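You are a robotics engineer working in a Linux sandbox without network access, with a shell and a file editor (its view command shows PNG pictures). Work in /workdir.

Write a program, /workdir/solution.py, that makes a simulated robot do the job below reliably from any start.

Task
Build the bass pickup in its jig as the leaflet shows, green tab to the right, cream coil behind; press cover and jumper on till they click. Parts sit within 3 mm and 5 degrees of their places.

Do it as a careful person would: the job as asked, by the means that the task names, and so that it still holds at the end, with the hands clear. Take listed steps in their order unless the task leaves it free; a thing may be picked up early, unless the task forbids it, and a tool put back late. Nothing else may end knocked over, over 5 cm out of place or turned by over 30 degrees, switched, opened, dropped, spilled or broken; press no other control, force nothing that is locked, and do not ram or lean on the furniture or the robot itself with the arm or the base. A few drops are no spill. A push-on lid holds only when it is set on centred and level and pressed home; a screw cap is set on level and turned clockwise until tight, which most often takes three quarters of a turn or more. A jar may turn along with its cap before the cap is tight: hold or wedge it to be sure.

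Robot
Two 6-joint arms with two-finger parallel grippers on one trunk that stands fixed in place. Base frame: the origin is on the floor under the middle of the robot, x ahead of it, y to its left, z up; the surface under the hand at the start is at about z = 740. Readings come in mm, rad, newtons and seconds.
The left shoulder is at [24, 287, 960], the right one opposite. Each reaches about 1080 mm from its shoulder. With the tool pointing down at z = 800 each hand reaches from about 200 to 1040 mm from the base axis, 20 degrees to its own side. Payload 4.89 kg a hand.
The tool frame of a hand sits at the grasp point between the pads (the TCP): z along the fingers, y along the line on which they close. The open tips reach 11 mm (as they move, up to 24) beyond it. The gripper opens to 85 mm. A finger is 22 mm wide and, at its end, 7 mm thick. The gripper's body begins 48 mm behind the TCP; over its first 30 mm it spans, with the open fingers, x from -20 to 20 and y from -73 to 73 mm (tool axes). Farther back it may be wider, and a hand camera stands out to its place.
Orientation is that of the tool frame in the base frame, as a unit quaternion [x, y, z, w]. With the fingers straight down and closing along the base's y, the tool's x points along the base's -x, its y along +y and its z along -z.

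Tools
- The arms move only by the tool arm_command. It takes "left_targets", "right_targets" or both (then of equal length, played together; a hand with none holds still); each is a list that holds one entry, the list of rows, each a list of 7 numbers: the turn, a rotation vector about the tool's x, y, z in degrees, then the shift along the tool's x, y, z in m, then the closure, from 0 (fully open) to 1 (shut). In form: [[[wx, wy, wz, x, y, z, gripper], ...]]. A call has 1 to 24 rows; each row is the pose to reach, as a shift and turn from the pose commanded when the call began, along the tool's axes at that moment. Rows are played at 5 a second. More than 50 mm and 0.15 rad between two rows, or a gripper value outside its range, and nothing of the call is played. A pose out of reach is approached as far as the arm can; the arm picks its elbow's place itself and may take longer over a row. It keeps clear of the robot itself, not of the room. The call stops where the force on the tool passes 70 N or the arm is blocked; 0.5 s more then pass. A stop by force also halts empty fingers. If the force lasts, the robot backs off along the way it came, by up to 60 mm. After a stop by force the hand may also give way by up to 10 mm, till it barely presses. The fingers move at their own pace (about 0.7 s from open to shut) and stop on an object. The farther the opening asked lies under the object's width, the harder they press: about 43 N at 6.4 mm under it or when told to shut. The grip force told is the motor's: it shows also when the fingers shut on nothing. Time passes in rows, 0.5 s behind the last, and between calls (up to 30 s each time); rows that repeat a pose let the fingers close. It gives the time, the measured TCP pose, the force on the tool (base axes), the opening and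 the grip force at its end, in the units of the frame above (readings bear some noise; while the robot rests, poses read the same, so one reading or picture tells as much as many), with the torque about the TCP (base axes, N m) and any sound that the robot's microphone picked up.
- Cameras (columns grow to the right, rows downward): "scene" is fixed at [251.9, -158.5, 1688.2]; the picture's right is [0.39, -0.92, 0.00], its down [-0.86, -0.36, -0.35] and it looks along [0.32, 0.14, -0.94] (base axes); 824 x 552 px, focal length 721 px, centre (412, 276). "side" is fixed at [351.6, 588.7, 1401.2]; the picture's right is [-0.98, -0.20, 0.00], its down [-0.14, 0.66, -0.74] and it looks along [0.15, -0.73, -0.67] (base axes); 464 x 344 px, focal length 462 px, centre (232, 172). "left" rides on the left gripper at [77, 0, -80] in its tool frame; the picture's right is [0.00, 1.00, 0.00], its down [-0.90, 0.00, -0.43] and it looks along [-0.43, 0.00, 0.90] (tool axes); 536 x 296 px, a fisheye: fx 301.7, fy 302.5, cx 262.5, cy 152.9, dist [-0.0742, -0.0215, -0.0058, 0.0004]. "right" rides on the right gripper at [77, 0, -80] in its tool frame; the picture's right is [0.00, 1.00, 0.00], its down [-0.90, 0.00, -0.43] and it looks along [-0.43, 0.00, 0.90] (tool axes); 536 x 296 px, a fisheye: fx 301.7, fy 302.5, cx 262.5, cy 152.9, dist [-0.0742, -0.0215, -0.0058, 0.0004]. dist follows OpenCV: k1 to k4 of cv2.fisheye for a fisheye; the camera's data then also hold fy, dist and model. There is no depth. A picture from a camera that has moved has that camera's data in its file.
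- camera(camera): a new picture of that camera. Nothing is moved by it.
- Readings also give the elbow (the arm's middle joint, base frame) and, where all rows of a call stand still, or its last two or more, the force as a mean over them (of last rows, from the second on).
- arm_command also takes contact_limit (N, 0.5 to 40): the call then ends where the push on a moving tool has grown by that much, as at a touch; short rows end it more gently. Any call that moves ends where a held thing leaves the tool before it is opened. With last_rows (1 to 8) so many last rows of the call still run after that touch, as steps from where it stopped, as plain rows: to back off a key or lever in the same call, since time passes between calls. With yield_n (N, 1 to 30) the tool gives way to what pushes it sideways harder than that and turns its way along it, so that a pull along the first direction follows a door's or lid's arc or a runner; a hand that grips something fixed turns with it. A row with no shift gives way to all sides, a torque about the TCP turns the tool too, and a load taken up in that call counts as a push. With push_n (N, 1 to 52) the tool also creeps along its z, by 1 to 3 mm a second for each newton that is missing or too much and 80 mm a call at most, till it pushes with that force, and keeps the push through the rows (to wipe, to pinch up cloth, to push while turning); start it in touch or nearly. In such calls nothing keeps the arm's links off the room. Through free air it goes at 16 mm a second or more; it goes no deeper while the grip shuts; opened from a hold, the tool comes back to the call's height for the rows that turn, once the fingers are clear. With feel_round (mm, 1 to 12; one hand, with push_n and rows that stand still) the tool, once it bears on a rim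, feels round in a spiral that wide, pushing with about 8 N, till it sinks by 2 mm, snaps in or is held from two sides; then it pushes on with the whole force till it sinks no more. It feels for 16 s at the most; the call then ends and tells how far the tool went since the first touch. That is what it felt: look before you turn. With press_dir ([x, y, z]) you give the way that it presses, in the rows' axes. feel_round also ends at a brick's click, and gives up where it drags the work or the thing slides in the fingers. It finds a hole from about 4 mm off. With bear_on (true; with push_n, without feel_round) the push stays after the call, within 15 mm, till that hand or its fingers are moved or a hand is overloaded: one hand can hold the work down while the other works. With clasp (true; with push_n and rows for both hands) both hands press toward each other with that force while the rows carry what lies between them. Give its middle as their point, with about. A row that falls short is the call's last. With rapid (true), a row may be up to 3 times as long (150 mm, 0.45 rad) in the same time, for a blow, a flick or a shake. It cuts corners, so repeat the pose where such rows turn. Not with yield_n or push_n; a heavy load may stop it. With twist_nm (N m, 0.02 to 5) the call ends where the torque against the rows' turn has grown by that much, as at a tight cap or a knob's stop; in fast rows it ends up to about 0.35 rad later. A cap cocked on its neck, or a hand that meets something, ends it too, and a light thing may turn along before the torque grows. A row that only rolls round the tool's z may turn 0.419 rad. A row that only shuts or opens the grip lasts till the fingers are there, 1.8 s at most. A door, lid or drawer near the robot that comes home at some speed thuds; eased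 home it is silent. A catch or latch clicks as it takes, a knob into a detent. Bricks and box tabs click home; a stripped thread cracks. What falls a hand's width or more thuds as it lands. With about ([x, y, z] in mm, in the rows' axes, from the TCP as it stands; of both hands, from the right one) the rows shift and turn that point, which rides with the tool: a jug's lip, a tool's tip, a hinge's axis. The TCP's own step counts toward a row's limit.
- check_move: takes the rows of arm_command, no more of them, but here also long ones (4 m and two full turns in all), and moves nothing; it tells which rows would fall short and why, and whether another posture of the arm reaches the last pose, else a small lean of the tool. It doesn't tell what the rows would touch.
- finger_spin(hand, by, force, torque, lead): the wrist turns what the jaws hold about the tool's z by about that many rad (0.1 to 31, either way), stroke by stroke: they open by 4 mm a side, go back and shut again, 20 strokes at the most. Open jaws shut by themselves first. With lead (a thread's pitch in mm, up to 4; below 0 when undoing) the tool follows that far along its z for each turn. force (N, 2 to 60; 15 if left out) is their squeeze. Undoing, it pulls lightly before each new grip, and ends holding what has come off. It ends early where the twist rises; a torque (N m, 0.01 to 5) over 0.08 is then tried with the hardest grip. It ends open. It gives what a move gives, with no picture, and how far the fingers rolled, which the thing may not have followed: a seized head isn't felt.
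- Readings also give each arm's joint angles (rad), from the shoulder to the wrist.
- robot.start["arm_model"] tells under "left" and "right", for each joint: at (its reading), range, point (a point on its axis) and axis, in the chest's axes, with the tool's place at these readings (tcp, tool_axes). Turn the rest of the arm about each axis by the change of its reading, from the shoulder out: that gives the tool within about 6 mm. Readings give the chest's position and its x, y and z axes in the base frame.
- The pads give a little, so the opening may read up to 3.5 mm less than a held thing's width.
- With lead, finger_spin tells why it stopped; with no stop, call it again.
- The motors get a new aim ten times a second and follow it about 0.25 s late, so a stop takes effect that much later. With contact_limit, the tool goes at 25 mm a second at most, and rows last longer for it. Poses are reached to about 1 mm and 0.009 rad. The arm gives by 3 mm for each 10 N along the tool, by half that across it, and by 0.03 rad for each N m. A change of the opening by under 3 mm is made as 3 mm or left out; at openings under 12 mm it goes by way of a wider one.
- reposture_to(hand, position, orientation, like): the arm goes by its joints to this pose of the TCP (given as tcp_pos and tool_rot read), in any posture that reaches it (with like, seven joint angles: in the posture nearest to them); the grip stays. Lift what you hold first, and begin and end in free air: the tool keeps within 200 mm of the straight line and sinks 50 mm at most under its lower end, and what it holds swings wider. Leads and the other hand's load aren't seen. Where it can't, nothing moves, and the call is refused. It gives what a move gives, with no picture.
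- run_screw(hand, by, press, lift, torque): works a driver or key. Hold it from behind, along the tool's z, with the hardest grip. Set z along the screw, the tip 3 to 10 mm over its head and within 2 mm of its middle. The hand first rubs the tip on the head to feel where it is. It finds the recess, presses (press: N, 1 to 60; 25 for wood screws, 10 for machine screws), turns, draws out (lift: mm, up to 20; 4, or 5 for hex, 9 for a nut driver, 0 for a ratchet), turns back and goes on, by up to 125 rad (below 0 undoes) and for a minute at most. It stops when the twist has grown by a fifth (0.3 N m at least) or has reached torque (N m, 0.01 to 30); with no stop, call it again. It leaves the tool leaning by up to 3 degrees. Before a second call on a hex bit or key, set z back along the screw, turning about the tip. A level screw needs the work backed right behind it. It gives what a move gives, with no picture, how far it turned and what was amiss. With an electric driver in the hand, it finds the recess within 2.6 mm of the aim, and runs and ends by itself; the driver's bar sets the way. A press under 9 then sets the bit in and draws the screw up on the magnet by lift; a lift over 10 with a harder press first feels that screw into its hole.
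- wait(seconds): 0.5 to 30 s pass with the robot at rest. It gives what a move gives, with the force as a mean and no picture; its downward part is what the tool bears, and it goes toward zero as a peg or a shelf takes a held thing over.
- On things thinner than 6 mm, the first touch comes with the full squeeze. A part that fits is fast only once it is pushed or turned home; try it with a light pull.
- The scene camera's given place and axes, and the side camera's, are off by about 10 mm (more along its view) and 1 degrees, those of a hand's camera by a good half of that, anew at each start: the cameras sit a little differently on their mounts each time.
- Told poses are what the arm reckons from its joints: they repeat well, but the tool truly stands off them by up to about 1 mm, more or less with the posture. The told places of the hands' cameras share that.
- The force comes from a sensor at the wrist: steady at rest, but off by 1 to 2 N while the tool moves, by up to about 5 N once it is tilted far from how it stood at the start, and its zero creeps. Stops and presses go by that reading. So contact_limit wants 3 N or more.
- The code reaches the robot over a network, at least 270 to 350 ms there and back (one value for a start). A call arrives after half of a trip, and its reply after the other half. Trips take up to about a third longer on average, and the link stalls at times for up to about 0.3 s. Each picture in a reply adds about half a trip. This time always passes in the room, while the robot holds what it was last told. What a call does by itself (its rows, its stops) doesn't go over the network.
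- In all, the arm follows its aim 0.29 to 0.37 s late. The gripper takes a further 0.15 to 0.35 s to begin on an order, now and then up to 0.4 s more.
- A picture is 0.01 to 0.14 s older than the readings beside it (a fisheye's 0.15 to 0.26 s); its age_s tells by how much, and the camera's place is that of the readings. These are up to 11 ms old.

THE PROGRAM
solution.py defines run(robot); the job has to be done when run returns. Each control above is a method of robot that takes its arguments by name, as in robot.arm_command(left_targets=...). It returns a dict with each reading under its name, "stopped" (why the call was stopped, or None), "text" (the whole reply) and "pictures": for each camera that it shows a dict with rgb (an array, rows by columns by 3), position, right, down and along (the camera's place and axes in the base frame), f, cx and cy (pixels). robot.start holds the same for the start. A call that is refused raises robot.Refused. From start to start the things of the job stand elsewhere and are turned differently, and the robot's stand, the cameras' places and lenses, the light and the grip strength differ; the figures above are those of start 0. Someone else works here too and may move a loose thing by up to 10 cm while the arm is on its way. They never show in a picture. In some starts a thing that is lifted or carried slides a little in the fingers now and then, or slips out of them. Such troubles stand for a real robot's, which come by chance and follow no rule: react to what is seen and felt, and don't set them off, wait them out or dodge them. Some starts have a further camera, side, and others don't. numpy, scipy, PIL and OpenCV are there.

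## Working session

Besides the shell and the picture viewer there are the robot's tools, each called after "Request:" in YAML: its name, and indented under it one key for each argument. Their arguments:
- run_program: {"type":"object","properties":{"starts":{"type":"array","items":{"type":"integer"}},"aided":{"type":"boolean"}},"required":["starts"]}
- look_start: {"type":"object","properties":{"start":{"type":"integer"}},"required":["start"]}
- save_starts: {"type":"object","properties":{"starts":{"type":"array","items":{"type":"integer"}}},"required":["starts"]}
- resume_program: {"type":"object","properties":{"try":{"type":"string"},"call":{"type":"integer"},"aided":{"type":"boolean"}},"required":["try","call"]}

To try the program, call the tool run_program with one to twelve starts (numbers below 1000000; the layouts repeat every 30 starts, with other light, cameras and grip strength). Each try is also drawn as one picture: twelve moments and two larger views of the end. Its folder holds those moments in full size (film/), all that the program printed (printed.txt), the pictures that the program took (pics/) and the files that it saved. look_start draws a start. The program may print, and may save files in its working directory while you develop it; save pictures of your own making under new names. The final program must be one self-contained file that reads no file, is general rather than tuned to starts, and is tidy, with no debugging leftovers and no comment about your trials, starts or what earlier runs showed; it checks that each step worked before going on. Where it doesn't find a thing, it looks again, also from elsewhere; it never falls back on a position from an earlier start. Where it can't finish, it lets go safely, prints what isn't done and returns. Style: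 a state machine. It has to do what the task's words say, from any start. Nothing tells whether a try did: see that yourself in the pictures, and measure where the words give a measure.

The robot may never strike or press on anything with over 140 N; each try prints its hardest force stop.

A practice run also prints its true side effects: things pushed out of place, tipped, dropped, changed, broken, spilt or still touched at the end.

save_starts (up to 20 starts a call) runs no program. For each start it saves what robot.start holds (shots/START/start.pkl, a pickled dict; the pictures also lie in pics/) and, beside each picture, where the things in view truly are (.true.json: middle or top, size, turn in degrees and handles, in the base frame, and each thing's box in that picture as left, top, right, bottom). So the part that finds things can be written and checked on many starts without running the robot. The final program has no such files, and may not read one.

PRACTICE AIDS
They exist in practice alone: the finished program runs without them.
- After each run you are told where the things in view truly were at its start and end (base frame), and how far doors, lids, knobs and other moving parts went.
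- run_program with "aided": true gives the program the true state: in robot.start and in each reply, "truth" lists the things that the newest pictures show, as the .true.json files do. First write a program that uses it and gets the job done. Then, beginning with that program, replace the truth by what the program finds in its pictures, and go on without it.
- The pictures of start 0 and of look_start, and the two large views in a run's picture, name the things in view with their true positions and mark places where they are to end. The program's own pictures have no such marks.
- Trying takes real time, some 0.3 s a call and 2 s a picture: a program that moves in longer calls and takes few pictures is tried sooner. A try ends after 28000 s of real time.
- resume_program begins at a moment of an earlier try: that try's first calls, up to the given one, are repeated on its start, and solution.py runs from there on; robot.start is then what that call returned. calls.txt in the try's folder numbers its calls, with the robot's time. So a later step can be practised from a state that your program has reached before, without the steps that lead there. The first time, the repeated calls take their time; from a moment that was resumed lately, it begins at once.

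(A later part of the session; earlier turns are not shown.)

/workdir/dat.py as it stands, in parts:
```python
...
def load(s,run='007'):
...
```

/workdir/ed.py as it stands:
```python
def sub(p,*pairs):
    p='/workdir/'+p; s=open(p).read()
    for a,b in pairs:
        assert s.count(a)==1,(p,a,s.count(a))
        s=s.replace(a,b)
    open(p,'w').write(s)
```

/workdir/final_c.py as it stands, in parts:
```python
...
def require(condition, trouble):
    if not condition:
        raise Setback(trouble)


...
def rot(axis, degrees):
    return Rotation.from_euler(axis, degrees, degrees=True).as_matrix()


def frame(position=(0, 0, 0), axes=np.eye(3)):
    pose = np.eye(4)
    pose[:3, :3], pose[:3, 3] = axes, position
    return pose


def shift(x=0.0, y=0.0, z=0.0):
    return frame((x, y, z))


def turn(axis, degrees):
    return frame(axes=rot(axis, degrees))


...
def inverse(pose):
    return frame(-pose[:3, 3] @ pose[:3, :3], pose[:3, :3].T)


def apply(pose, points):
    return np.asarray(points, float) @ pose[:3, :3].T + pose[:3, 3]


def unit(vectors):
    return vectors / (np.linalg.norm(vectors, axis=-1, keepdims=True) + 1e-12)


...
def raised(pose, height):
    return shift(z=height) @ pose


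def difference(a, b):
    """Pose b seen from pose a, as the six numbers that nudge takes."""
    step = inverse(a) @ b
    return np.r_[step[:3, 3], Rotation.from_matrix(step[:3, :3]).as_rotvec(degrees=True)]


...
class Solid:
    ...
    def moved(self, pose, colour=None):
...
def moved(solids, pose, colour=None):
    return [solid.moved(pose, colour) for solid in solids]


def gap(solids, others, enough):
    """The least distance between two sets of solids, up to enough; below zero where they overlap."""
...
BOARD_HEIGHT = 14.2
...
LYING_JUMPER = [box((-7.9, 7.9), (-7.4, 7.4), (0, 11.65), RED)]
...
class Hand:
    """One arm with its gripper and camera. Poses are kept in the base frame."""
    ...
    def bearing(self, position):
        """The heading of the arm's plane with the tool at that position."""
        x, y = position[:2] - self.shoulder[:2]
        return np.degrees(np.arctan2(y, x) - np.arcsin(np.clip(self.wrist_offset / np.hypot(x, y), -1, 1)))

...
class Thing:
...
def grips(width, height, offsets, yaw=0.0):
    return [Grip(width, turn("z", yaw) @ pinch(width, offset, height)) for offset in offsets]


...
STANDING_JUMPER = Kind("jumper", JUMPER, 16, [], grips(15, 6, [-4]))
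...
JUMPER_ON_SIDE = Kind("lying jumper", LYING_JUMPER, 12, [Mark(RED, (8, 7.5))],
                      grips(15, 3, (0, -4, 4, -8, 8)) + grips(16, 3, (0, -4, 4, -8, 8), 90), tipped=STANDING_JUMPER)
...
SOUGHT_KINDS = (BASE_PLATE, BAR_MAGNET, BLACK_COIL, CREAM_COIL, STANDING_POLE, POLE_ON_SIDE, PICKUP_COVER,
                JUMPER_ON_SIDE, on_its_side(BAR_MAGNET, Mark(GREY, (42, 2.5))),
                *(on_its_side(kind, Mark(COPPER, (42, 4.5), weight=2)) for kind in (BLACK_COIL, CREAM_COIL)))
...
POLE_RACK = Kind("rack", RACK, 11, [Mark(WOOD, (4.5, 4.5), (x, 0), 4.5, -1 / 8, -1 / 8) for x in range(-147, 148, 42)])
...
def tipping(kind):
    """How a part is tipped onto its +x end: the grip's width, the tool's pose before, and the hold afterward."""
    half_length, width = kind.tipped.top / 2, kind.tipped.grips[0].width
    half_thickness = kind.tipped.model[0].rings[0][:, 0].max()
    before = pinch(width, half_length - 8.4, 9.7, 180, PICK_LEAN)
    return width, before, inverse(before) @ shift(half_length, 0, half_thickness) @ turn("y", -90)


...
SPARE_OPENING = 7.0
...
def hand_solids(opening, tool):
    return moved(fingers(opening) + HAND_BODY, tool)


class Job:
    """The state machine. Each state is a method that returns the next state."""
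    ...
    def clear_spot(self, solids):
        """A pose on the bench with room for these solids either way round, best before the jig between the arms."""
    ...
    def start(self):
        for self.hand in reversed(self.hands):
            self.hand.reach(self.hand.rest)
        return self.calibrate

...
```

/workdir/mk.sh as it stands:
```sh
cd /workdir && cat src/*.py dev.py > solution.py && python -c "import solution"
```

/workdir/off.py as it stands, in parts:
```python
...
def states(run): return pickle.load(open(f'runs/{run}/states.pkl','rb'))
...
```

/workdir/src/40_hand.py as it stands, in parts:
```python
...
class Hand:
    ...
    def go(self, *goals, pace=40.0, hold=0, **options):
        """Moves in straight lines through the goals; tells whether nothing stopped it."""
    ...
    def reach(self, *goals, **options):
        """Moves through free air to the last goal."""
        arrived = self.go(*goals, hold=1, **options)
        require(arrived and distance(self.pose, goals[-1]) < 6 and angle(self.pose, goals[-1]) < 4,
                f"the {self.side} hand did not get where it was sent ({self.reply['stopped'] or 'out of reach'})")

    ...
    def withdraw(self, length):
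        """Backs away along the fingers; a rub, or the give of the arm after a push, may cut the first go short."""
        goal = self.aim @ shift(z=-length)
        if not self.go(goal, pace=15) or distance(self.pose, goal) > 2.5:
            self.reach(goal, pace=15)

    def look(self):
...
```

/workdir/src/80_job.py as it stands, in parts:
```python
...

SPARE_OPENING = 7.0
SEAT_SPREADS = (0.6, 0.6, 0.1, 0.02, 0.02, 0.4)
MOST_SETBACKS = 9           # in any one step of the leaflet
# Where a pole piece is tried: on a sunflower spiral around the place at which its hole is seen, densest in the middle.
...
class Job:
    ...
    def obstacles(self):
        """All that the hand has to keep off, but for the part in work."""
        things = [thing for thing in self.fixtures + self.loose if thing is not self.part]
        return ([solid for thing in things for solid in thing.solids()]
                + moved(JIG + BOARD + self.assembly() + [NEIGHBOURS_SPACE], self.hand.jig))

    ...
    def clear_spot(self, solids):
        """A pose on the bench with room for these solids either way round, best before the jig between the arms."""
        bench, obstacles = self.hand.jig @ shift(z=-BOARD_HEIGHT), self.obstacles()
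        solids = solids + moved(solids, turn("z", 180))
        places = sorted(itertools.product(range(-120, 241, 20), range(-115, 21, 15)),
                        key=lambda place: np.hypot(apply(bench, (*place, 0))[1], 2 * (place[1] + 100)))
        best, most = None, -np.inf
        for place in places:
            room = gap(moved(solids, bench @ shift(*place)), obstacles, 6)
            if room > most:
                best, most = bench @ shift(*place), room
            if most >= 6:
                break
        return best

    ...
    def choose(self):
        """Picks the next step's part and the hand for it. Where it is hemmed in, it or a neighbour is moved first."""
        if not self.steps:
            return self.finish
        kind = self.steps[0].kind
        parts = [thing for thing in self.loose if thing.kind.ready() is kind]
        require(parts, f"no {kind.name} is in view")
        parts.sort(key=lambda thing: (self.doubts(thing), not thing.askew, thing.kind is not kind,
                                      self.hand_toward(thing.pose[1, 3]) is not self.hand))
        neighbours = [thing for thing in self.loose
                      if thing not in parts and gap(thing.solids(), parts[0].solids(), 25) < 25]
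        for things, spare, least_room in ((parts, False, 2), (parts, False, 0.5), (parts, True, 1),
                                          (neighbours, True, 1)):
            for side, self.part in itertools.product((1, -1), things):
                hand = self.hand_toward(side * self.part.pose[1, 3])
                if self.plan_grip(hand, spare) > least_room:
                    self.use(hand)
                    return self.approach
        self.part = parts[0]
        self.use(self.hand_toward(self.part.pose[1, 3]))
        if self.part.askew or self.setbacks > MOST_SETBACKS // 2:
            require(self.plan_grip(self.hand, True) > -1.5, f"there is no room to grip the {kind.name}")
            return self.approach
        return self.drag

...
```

```bash
cd /workdir && cat > t57.py <<'EOF'
import pickle,glob,numpy as np
import final_c as S
from final_c import *
np.set_printoptions(suppress=True,precision=1,linewidth=190)
d=pickle.load(open(sorted(glob.glob('shots/*/start.pkl'))[0],'rb'))
class R: start=d
H={s:Hand(R,s) for s in ('left','right')}
def stretch(h,pose):
    wrist=apply(pose,(0,0,-242))
    n=rot('z',h.bearing(wrist))[:,1]
    p=wrist-100*unit(np.cross(pose[:3,2],n))-h.shoulder
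    return np.linalg.norm(p-n*(p@n))
if __name__=='__main__':
    print(stretch(H['left'],frame((530.6,-98.1,1018.8),Rotation.from_quat([0.63,0.638,0.317,-0.31]).as_matrix())))
    w,before,hold=tipping(JUMPER_ON_SIDE)
    for zt in (1020,864,835,790):
        print('z',zt,' y=',list(range(-200,121,40)))
        for x in (470,520,570,620,700):
            row=[]
            for y in range(-200,121,40):
                p=frame((x,y,740),rot('z',90))@before
                row.append(822-stretch(H['left'],raised(p,zt-p[2,3])))
            print(x,np.array(row))
    # clear spots in the layouts
    KINDS={k.name:k for k in [*vars(S).values(),*SOUGHT_KINDS] if isinstance(k,Kind)}
    seen={}
    for f in sorted(glob.glob('runs/*/states.pkl')):
        st=int(f.split('start')[1].split('/')[0])%30
        try: s=pickle.load(open(f,'rb'))[-1]
        except Exception: continue
        if s['fixtures']: seen[st]=s
    for st,s in sorted(seen.items()):
        j=Job(R); j.hand=j.hands[0]; j.hand.jig=s['hands'][0]['jig']; j.built=j.steps[:-1]
        j.fixtures=[Thing(KINDS[t[0]],t[1],t[2]) for t in s['fixtures']]
        needs=[solid for tool in (before, inverse(hold), STANDING_JUMPER.grips[0].tool) for solid in hand_solids(w+SPARE_OPENING,tool)]
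        sol=[*LYING_JUMPER,*hand_solids(21,JUMPER_ON_SIDE.grips[0].tool),*needs]
        spot=j.clear_spot(sol)
        rack=[t for t in j.fixtures if t.kind is POLE_RACK]
        print(st,'jig',j.hand.jig[:2,3],'rack',rack and difference(j.hand.jig,rack[0].pose)[[0,1,5]],'spot',spot[:2,3])
EOF
python t57.py
```

```text
816.5784736687472
z 1020  y= [-200, -160, -120, -80, -40, 0, 40, 80, 120]
470 [-79.9 -44.8  -9.9  24.5  58.5  92.1 125.2 157.7 189.7]
520 [-100.7  -66.2  -32.1    1.6   34.8   67.6   99.8  131.4  162.4]
570 [-123.4  -89.6  -56.3  -23.3    9.1   41.    72.3  103.   133. ]
620 [-147.9 -114.9  -82.3  -50.2  -18.6   12.4   42.7   72.5  101.5]
700 [-190.7 -158.9 -127.6  -96.8  -66.6  -37.1   -8.2   20.    47.4]
z 864  y= [-200, -160, -120, -80, -40, 0, 40, 80, 120]
470 [-45.2  -8.7  27.6  63.6  99.3 134.6 169.5 204.  238. ]
520 [-66.9 -31.2   4.2  39.3  74.  108.3 142.1 175.3 208. ]
570 [-90.7 -55.8 -21.2  12.9  46.6  79.8 112.5 144.6 176. ]
620 [-116.3  -82.2  -48.6  -15.4   17.3   49.4   81.   111.9  142. ]
700 [-160.7 -128.1  -95.9  -64.2  -33.2   -2.7   27.    56.    84.2]
z 835  y= [-200, -160, -120, -80, -40, 0, 40, 80, 120]
470 [-41.7  -5.   31.4  67.5 103.4 138.8 173.9 208.6 242.7]
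520 [-63.6 -27.7   7.9  43.1  77.9 112.3 146.2 179.7 212.5]
570 [-87.4 -52.4 -17.7  16.5  50.3  83.6 116.4 148.6 180.1]
620 [-113.1  -79.   -45.2  -12.    20.8   53.    84.7  115.6  145.8]
700 [-157.8 -125.   -92.8  -61.1  -29.9    0.6   30.4   59.4   87.6]
z 790  y= [-200, -160, -120, -80, -40, 0, 40, 80, 120]
470 [-38.2  -1.4  35.2  71.5 107.4 143.  178.3 213.  247.3]
520 [-60.2 -24.2  11.5  46.8  81.7 116.2 150.3 183.8 216.7]
570 [-84.2 -49.1 -14.3  20.   53.9  87.3 120.2 152.4 183.9]
620 [-110.   -75.8  -42.    -8.6   24.2   56.5   88.1  119.1  149.3]
700 [-154.9 -122.1  -89.8  -58.1  -26.9    3.6   33.4   62.4   90.6]
0 jig [635.5 -40.1] rack [  -0. -165.    0.] spot [535.5  -0. ]
1 jig [635.   10.3] rack [  -0. -165.    0.] spot [534.9  -9.4]
2 jig [584.9  59.7] rack [   0.  -163.5    0. ] spot [484.6   0.2]
3 jig [634.6 -39.9] rack [  -0. -165.    0.] spot [534.6   0.2]
4 jig [634.3  59. ] rack [   0.  -163.5    0. ] spot [534.1  -0.7]
5 jig [685.1  59.8] rack [  -0.  -163.5    0. ] spot [585.1 -20.2]
6 jig [585.4  10.2] rack [   0.  -163.5    0. ] spot [485.4  -9.7]
7 jig [585.1 -39.4] rack [   0.  -163.5    0. ] spot [ 500.  -179.4]
8 jig [585.1  61.1] rack [   1.5 -165.     0. ] spot [485.1   1. ]
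9 jig [585.1 -39.8] rack [  -0.  -163.5    0. ] spot [485.   -0.2]
10 jig [685.2  10.2] rack [   0. -165.    0.] spot [585.2   9.9]
11 jig [635.3 -39.9] rack [  -0. -165.    0.] spot [535.3   0.2]
12 jig [585.1   9.8] rack [   0.  -163.5    0. ] spot [485.   -9.9]
13 jig [635.7  59.8] rack [  -1.5 -163.5    0. ] spot [535.9  -0.6]
14 jig [584.7   9.8] rack [   0.  -163.5    0. ] spot [484.7 -10. ]
15 jig [585.5  11. ] rack [  -0. -165.    0.] spot [485.5  -9.3]
16 jig [585.  10.] rack [   0. -165.    0.] spot [485.   -9.7]
17 jig [585.4  10. ] rack [   0.  -163.5    0. ] spot [485.4   9.7]
18 jig [635.6 109.8] rack [  -1.5 -165.     0. ] spot [535.8   9.6]
19 jig [585.3  59.3] rack [   0.  -163.5    0. ] spot [485.   -0.2]
20 jig [585.   59.6] rack [   0.  -163.5    0. ] spot [485.1  -0.5]
21 jig [585.   10.4] rack [   0.  -163.5    0. ] spot [485.   -9.6]
22 jig [634.4 -40.1] rack [   0.  -163.5    0. ] spot [534.4 -20.3]
23 jig [635.  -39.9] rack [   0. -165.    0.] spot [535.1   0.4]
24 jig [634.5  11.4] rack [   1.5 -163.5    0. ] spot [534.5  11.6]
25 jig [634.9 -40.4] rack [   0. -165.    0.] spot [535.1  -0. ]
26 jig [584.5   9.8] rack [   0.  -163.5    0. ] spot [484.5  30. ]
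27 jig [585.5  10.2] rack [  -0.  -163.5    0. ] spot [485.5  -9.7]
28 jig [635.4 -40.1] rack [  -1.5 -163.5    0. ] spot [535.2  19.5]
29 jig [584.9 110. ] rack [   0. -165.    0.] spot [485.4   9.5]
```

```bash
cd /workdir && cat > t58.py <<'EOF'
from t57 import *
KINDS={k.name:k for k in [*vars(S).values(),*SOUGHT_KINDS] if isinstance(k,Kind)}
seen={}
for f in sorted(glob.glob('runs/*/states.pkl')):
    st=int(f.split('start')[1].split('/')[0])%30
    try: s=pickle.load(open(f,'rb'))[-1]
    except Exception: continue
    if s['fixtures']: seen[st]=s
w,before,hold=tipping(JUMPER_ON_SIDE)
for st in (7,0):
    s=seen[st]
    j=Job(R); j.hand=j.hands[0]; j.hand.jig=s['hands'][0]['jig']; j.built=j.steps[:-1]
    j.fixtures=[Thing(KINDS[t[0]],t[1],t[2]) for t in s['fixtures']]
    print([(t.kind.name,difference(j.hand.jig,t.pose)[[0,1,5]]) for t in j.fixtures])
    parts={'grip':hand_solids(21,JUMPER_ON_SIDE.grips[0].tool),'before':hand_solids(w+7,before),'after':hand_solids(w+7,inverse(hold)),'stand':hand_solids(w+7,STANDING_JUMPER.grips[0].tool)}
    bench=j.hand.jig@shift(z=-BOARD_HEIGHT); ob=j.obstacles()
    for name,sol in parts.items():
        sol=sol+moved(sol,turn('z',180))
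        print(name)
        for y in (-115,-100,-85): print(y,np.array([gap(moved(sol,bench@shift(x,y)),ob,20) for x in range(-120,241,20)]))
EOF
python t58.py
```

```text
[('leaflet', array([  0. , 115.5,   0. ])), ('rack', array([   0. , -163.5,    0. ])), ('tray', array([-186.,  -54.,    0.]))]
grip
-115 [ 6.5  6.5  6.5  6.5  6.5  6.5  6.5  6.5  6.5  6.5  6.5  6.5  6.5  6.5  6.5  6.5 20.  20.  20. ]
-100 [ 8. 20. 20. 20. 20. 20. 20. 20. 20. 20. 20. 20. 20. 20. 20. 20. 20. 20. 20.]
-85 [ 8. 12. 12. 12. 12. 12. 12. 12. 12. 12. 12. 12. 20. 20. 20. 20. 20. 20. 20.]
before
-115 [ 1.   5.5  5.7  5.4  5.6  5.6  5.5  5.6  5.6  5.4  5.7  5.5  5.3  5.7  5.9  5.3  5.7  8.1 16.6]
-100 [ 1.   6.   6.   6.   6.   6.   6.   6.   6.   6.   6.   6.   6.   6.   6.   6.   6.   8.1 16.6]
-85 [ 1.   3.1  3.7  3.3  3.3  3.4  3.2  3.4  3.3  3.3  3.7  3.1  3.3  7.9 13.2 15.8 19.4 18.8 19.3]
after
-115 [ 3.6  6.   6.   6.   6.   6.   6.   6.   6.   6.   6.   6.   6.   6.   6.   6.  11.  11.3 11. ]
-100 [ 3.6 13.3 13.  11.  13.2 10.8 13.5 13.1 13.2 13.4 13.  13.3 13.4 15.5 15.8 15.3 15.5 20.  20. ]
-85 [ 3.6 11.5 11.5 11.  11.5 10.8 11.5 11.5 11.5 11.5 11.5 11.5 12.  16.5 16.5 16.5 16.5 16.5 16.5]
stand
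-115 [ 4.  6.  6.  6.  6.  6.  6.  6.  6.  6.  6.  6.  6.  6.  6.  6. 19. 20. 20.]
-100 [ 4. 20. 20. 20. 20. 20. 20. 20. 20. 20. 20. 20. 20. 20. 20. 20. 20. 20. 20.]
-85 [ 4.  11.5 11.5 11.5 11.5 11.5 11.5 11.5 11.5 11.5 11.5 11.5 20.  20.  20.  20.  20.  20.  20. ]
[('leaflet', array([  0. , 115.5,   0. ])), ('rack', array([  -0., -165.,    0.])), ('tray', array([-186.,  -54.,    0.]))]
grip
-115 [ 8.  8.  8.  8.  8.  8.  8.  8.  8.  8.  8.  8.  8.  8.  8.  8. 20. 20. 20.]
-100 [ 8. 20. 20. 20. 20. 20. 20. 20. 20. 20. 20. 20. 20. 20. 20. 20. 20. 20. 20.]
-85 [ 8. 12. 12. 12. 12. 12. 12. 12. 12. 12. 12. 12. 20. 20. 20. 20. 20. 20. 20.]
before
-115 [ 1.   5.5  5.7  5.4  5.6  5.6  5.5  5.6  5.6  5.4  5.7  5.5  5.3  5.7  5.9  5.3  5.7  8.1 16.6]
-100 [ 1.   7.5  7.5  7.5  7.5  7.5  7.5  7.5  7.5  7.5  7.5  7.5  7.5  7.5  7.5  7.5  7.5  8.4 16.6]
-85 [ 1.   3.1  3.7  3.3  3.3  3.4  3.2  3.4  3.3  3.3  3.7  3.1  3.3  7.9 13.2 15.8 19.5 19.5 19.5]
after
-115 [ 3.6  7.5  7.5  7.5  7.5  7.5  7.5  7.5  7.5  7.5  7.5  7.5  7.5  7.5  7.5  7.5 11.4 12.5 12.5]
-100 [ 3.6 13.3 13.  11.  13.2 10.8 13.5 13.1 13.2 13.4 13.  13.3 13.4 15.5 15.8 15.3 15.5 20.  20. ]
-85 [ 3.6 11.5 11.5 11.  11.5 10.8 11.5 11.5 11.5 11.5 11.5 11.5 12.  16.5 16.5 16.5 16.5 16.5 16.5]
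stand
-115 [ 4.   7.5  7.5  7.5  7.5  7.5  7.5  7.5  7.5  7.5  7.5  7.5  7.5  7.5  7.5  7.5 19.  20.  20. ]
-100 [ 4. 20. 20. 20. 20. 20. 20. 20. 20. 20. 20. 20. 20. 20. 20. 20. 20. 20. 20.]
-85 [ 4.  11.5 11.5 11.5 11.5 11.5 11.5 11.5 11.5 11.5 11.5 11.5 20.  20.  20.  20.  20.  20.  20. ]
```

```bash
cd /workdir && python - <<'EOF'
from ed import sub
sub('src/80_job.py',
 ("room = gap(moved(solids, bench @ shift(*place)), obstacles, 6)","room = gap(moved(solids, bench @ shift(*place)), obstacles, ENOUGH_ROOM)"),
 ("if most >= 6:","if most >= ENOUGH_ROOM:"),
 ("SPARE_OPENING = 7.0\n","SPARE_OPENING = 7.0\nENOUGH_ROOM = 4.5           # around the hand, where a part is set down\n"))
sub('src/40_hand.py',
 ('''        """Backs away along the fingers; a rub, or the give of the arm after a push, may cut the first go short."""''',
  '''        """Backs away along the fingers, as far as the arm reaches.

        A rub, or the give of the arm after a push, may cut the first go short.
        """'''),
 ("            self.reach(goal, pace=15)\n",
  '''            require(self.go(goal, pace=15, hold=1), f"the {self.side} hand is caught ({self.reply['stopped']})")\n'''))
EOF
grep -n "is caught" -B6 -A2 src/40_hand.py; sh mk.sh
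```

```text
109-        """Backs away along the fingers, as far as the arm reaches.
110-
111-        A rub, or the give of the arm after a push, may cut the first go short.
112-        """
113-        goal = self.aim @ shift(z=-length)
114-        if not self.go(goal, pace=15) or distance(self.pose, goal) > 2.5:
115:            require(self.go(goal, pace=15, hold=1), f"the {self.side} hand is caught ({self.reply['stopped']})")
116-
117-    def look(self):
```

Request:
run_program:
  starts: [1051,1048]

```text
start 1051: the program ran to its end; ended at 957 s after 473 calls; force stops 0; side effects: none; picture: runs/055_start1051/film.png
truly, at the start (base frame, mm): brass base plate middle [431.0, 208.0, 758.0], turned 96.0 degrees; bar magnet middle [562.0, 196.0, 753.0], turned -84.0 degrees; cream wound coil middle [696.0, -120.0, 746.0], turned -104.0 degrees; black wound coil middle [569.0, -163.0, 746.0], turned -89.0 degrees; steel pole piece middle [592.0, 111.0, 751.0], turned -59.0 degrees; steel pole piece middle [553.0, 18.0, 751.0], turned 69.0 degrees; steel pole piece middle [545.0, -91.0, 751.0], turned -2.0 degrees; steel pole piece middle [534.0, 50.0, 751.0], turned 169.0 degrees; steel pole piece middle [520.0, -9.0, 751.0], turned 94.0 degrees; steel pole piece middle [525.0, 122.0, 751.0], turned 150.0 degrees; steel pole piece middle [658.0, -274.0, 751.0], turned 89.0 degrees; steel pole piece middle [423.0, 75.0, 751.0], turned 25.0 degrees; black pickup cover middle [773.0, 282.0, 750.0], turned 173.0 degrees; red jumper middle [642.0, -144.0, 746.0], turned -89.0 degrees; black paste jar middle [611.0, 373.0, 761.0], turned -90.0 degrees; blue wax stick middle [557.0, 367.0, 771.0], turned -90.0 degrees
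truly, at the end (base frame, mm): brass base plate middle [635.0, 0.0, 766.0], turned -90.0 degrees; bar magnet middle [635.0, 10.0, 759.0], turned -90.0 degrees; cream wound coil middle [646.0, 10.0, 768.0], turned -90.0 degrees; black wound coil middle [624.0, 10.0, 768.0], turned -90.0 degrees; steel pole piece middle [646.0, 38.0, 768.0], turned -60.0 degrees; steel pole piece middle [646.0, 0.0, 768.0], turned 91.0 degrees; steel pole piece middle [625.0, 38.0, 768.0], turned -29.0 degrees; steel pole piece middle [646.0, -18.0, 768.0], turned -154.0 degrees; steel pole piece middle [625.0, 1.0, 768.0], turned 58.0 degrees; steel pole piece middle [625.0, -19.0, 768.0], turned 166.0 degrees; steel pole piece middle [624.0, 19.0, 768.0], turned -89.0 degrees; steel pole piece middle [646.0, 19.0, 768.0], turned -117.0 degrees; black pickup cover middle [635.0, 10.0, 767.0], turned 90.0 degrees; red jumper middle [635.0, -50.0, 765.0], turned 90.0 degrees; walnut care case middle [447.0, 524.0, 764.0], turned -90.0 degrees; brass bush middle [461.0, -520.0, 757.0], turned -90.0 degrees
Setback: the right hand did not get where it was sent (stopped in row 4 (right hand): the held thing left the 
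Setback: the cream coil is not between the fingers
The pickup is built.

start 1048: the program ran to its end; ended at 1033 s after 493 calls; force stops 0; side effects: none; picture: runs/055_start1048/film.png
truly, at the start (base frame, mm): brass base plate middle [528.0, -71.0, 752.0], turned 92.0 degrees; bar magnet middle [536.0, 144.0, 753.0], turned -88.0 degrees; cream wound coil middle [709.0, -264.0, 746.0], turned -92.0 degrees; black wound coil middle [610.0, -224.0, 746.0], turned -87.0 degrees; steel pole piece middle [425.0, -78.0, 751.0], turned -171.0 degrees; steel pole piece middle [556.0, 26.0, 751.0], turned 122.0 degrees; steel pole piece middle [584.0, -15.0, 751.0], turned -37.0 degrees; steel pole piece middle [648.0, -214.0, 751.0], turned -107.0 degrees; steel pole piece middle [482.0, -231.0, 751.0], turned 64.0 degrees; steel pole piece middle [638.0, 191.0, 755.0], turned -169.0 degrees; steel pole piece middle [424.0, 162.0, 751.0], turned 123.0 degrees; steel pole piece middle [555.0, -288.0, 751.0], turned -26.0 degrees; black pickup cover middle [695.0, 141.0, 750.0], turned -83.0 degrees; red jumper middle [711.0, 34.0, 746.0], turned 66.0 degrees; white polish bottle middle [499.0, 323.0, 788.0], turned -90.0 degrees; blue wax stick middle [557.0, 317.0, 771.0], turned -90.0 degrees
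truly, at the end (base frame, mm): brass base plate middle [635.0, -50.0, 766.0], turned -90.0 degrees; bar magnet middle [635.0, -40.0, 759.0], turned -90.0 degrees; cream wound coil middle [646.0, -40.0, 768.0], turned -90.0 degrees; black wound coil middle [625.0, -40.0, 768.0], turned -90.0 degrees; steel pole piece middle [624.0, -50.0, 768.0], turned 148.0 degrees; steel pole piece middle [646.0, -31.0, 768.0], turned -30.0 degrees; steel pole piece middle [646.0, -69.0, 768.0], turned -57.0 degrees; steel pole piece middle [624.0, -69.0, 768.0], turned 69.0 degrees; steel pole piece middle [624.0, -31.0, 768.0], turned 59.0 degrees; steel pole piece middle [646.0, -50.0, 768.0], turned -147.0 degrees; steel pole piece middle [646.0, -12.0, 768.0], turned 143.0 degrees; steel pole piece middle [624.0, -12.0, 768.0], turned -31.0 degrees; black pickup cover middle [635.0, -40.0, 767.0], turned -90.0 degrees; red jumper middle [635.0, -100.0, 765.0], turned 90.0 degrees; walnut care case middle [447.0, 474.0, 764.0], turned -90.0 degrees; brass bush middle [461.0, -520.0, 757.0], turned -90.0 degrees
Setback: the right hand did not get where it was sent (stopped in row 4 (right hand): the held thing left the 
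Setback: the left hand did not get where it was sent (stopped in row 5 (left hand): the held thing left the to
The pickup is built.
```

```bash
cd /workdir && cp final_c.py solution.py; d=$(ls -d runs/*_start1051 | tail -1); echo $d; grep -v "look\|_hold\|stack\|^down\|^touch\|^grip" $d/dev.txt | cut -c1-200 | awk '/Setback|Detour/ {p=8} p>0 {print; p--}' | head -120
```

```text
runs/055_start1051
Setback: the right hand did not get where it was sent (stopped in row 4 (right hand): the held thing left the tool; the commanded pose is now the measured one)
-- recover cream coil right call 134 t 279
-- survey cream coil right call 135 t 280
found lying 0.64, cover 0.43, cream 0.31, pole  0.80, pole  0.79, pole  0.78, pole  0.76, pole  0.73, pole  0.72, pole  0.69, pole  0.65
-- choose cream coil left call 160 t 0
-- approach cream coil right call 161 t 334
refine cream coil [-0.66  0.38  0.03 -0.   -0.   -0.24] 0.53
-- grasp cream coil right call 165 t 0
Setback: the cream coil is not between the fingers
-- recover cream coil right call 169 t 350
-- survey cream coil right call 170 t 352
found lying 0.73, cream 0.55, cover 0.50, pole  0.77, pole  0.74, pole  0.73, pole  0.72, pole  0.69, pole  0.68, pole  0.64, pole  0.61
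-- choose cream coil left call 195 t 0
-- approach cream coil right call 196 t 404
refine cream coil [-0.33  0.66 -0.08 -0.   -0.   -0.1 ] 0.80
-- grasp cream coil right call 200 t 0
```

```bash
cd /workdir && python - <<'EOF'
import json,glob,os
fs=sorted(glob.glob('runs/053_start1051/pics/*.json'))
out=[]
for f in fs:
    if 'true' in f: continue
    d=json.load(open(f)); p=d.get('position')
    out.append(f"{os.path.basename(f)[:5]}({p[0]:.0f},{p[1]:.0f},{p[2]:.0f})")
print(len(out)); print(' '.join(out[-75:]))
EOF
cat pm.py; ls runs/053_start1051/film
```

```text
214
523_r(615,-35,1008) 525_r(615,-185,1008) 527_r(515,-185,1009) 529_r(515,-34,1008) 531_r(415,-35,1008) 533_r(415,-184,1009) 536_r(585,-41,949) 538_r(628,-6,938) 543_r(635,-65,1008) 545_r(635,-215,1009) 547_r(535,-215,1008) 549_r(536,-64,1009) 551_r(435,-64,1008) 553_r(434,-214,1009) 556_l(636,84,1011) 558_l(636,234,1011) 560_l(536,234,1010) 562_l(536,84,1011) 564_l(436,86,1010) 566_l(437,235,1011) 570_l(665,53,1011) 572_l(666,203,1010) 574_l(566,204,1011) 576_l(565,55,1010) 578_l(466,56,1012) 580_l(467,205,1011) 583_r(664,-95,1008) 585_r(664,-246,1008) 587_r(564,-244,1008) 589_r(566,-95,1009) 591_r(465,-95,1009) 593_r(465,-244,1010) 598_l(584,-16,942) 600_l(627,19,932) 604_l(615,114,1011) 606_l(617,265,1010) 608_l(516,265,1010) 610_l(516,115,1011) 612_l(416,116,1010) 614_l(416,266,1011) 617_r(616,-36,1007) 619_r(615,-185,1009) 621_r(515,-184,1008) 623_r(515,-35,1009) 625_r(415,-34,1008) 627_r(415,-184,1008) 630_r(592,-115,914) 632_r(629,-157,854) 635_r(635,-65,1008) 637_r(635,-216,1009) 639_r(534,-213,1009) 641_r(534,-65,1009) 643_r(435,-64,1008) 645_r(435,-214,1009) 648_l(636,84,1010) 650_l(637,235,1011) 652_l(538,235,1011) 654_l(536,84,1010) 656_l(436,85,1011) 658_l(437,236,1010) 661_r(604,-315,924) 663_r(624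,-372,890) 673_r(534,29,901) 682_r(516,-50,926) 684_r(570,-78,890) 689_r(646,-96,909) 691_r(646,-96,896) 710_l(678,293,926) 712_l(699,290,891) 717_l(635,86,907) 719_l(636,86,894) 735_r(607,-170,926) 737_r(644,-221,890) 746_r(535,-155,800) 749_r(535,-26,801)
import sys,glob,cv2,numpy as np
d=sys.argv[1]; ids=sys.argv[2:]
ims=[]
for i in ids:
    f=glob.glob(f'{d}/pics/{int(i):03d}_*.png')[0]
    im=cv2.resize(cv2.imread(f),(500,276)); cv2.putText(im,f.split('/')[-1],(5,18),0,0.6,(0,255,255),2); ims.append(im)
while len(ims)%3: ims.append(np.zeros_like(ims[0]))
cv2.imwrite('v/a.png',np.vstack([np.hstack(ims[k:k+3]) for k in range(0,len(ims),3)]))
00_0s.png
01_44s.png
02_87s.png
03_153s.png
04_231s.png
05_329s.png
06_506s.png
07_705s.png
08_921s.png
09_1080s.png
10_1268s.png
11_1411s.png
```

```bash
cd /workdir && python pm.py runs/053_start1051 525 538 545 585 600 619 632 637 663
```

```text
(no output)
```

View /workdir/v/a.png

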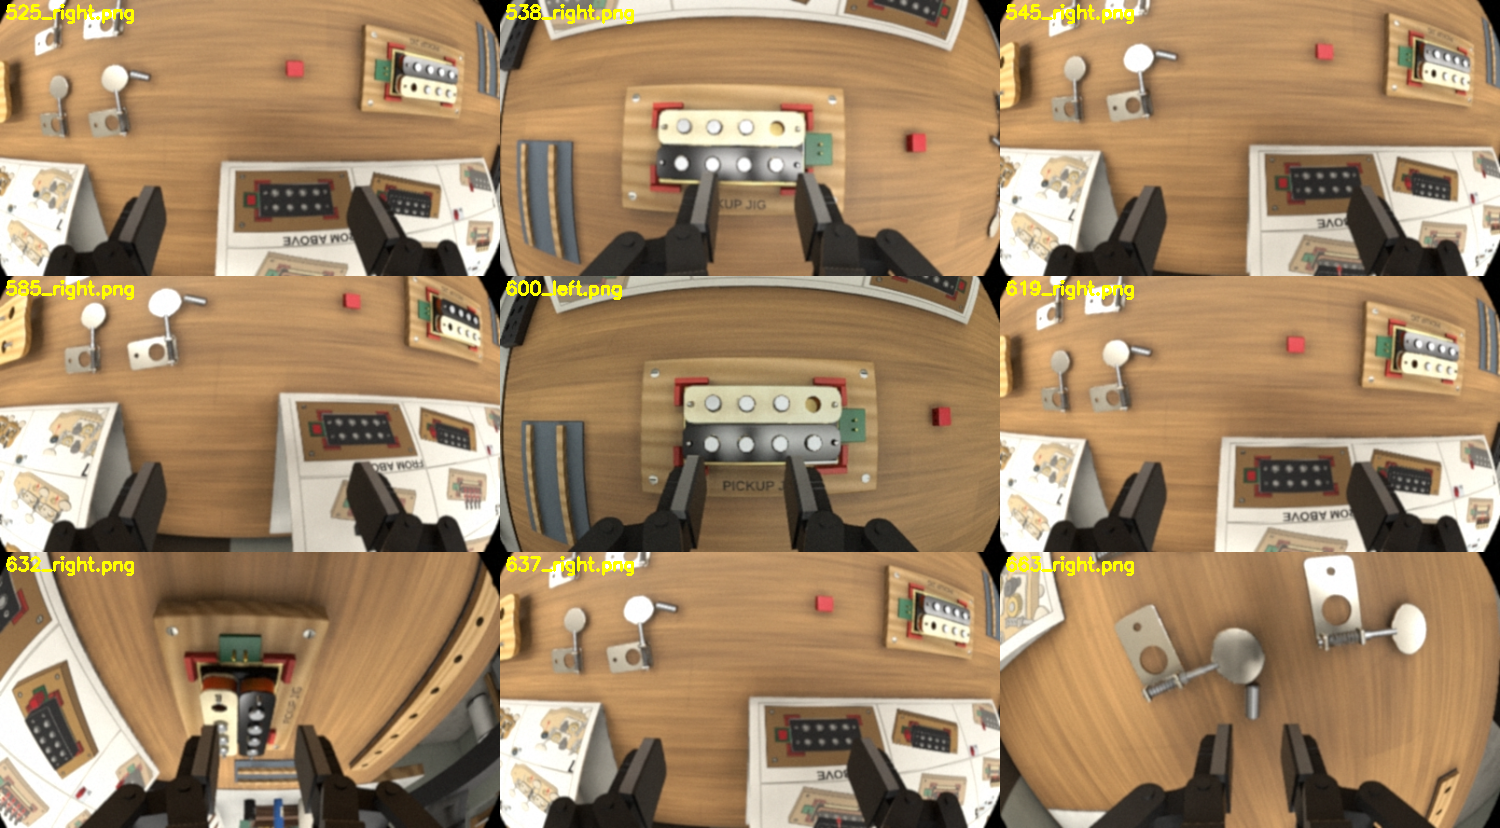

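```bash
cd /workdir && python - <<'EOF'
from ed import sub
sub('src/80_job.py',
 ("MOST_SETBACKS = 9           #","MOST_SETBACKS = 12          #"),
 ("self.setbacks > MOST_SETBACKS // 2","self.setbacks > MOST_SETBACKS // 3"))
EOF
cat src/*.py > final_d.py && cp final_d.py solution.py && python -c "import solution" && diff final_c.py final_d.py; awk 'length>120' solution.py | wc -l; grep -nE "open\(|pickle|truth|imread|imwrite" solution.py
```

```text
554c554,557
<         """Backs away along the fingers; a rub, or the give of the arm after a push, may cut the first go short."""
---
>         """Backs away along the fingers, as far as the arm reaches.
> 
>         A rub, or the give of the arm after a push, may cut the first go short.
>         """
557c560
<             self.reach(goal, pace=15)
---
>             require(self.go(goal, pace=15, hold=1), f"the {self.side} hand is caught ({self.reply['stopped']})")
972a976
> ENOUGH_ROOM = 4.5           # around the hand, where a part is set down
974c978
< MOST_SETBACKS = 9           # in any one step of the leaflet
---
> MOST_SETBACKS = 12          # in any one step of the leaflet
1050c1054
<             room = gap(moved(solids, bench @ shift(*place)), obstacles, 6)
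---
>             room = gap(moved(solids, bench @ shift(*place)), obstacles, ENOUGH_ROOM)
1053c1057
<             if most >= 6:
---
>             if most >= ENOUGH_ROOM:
1224c1228
<         if self.part.askew or self.setbacks > MOST_SETBACKS // 2:
---
>         if self.part.askew or self.setbacks > MOST_SETBACKS // 3:
0
```

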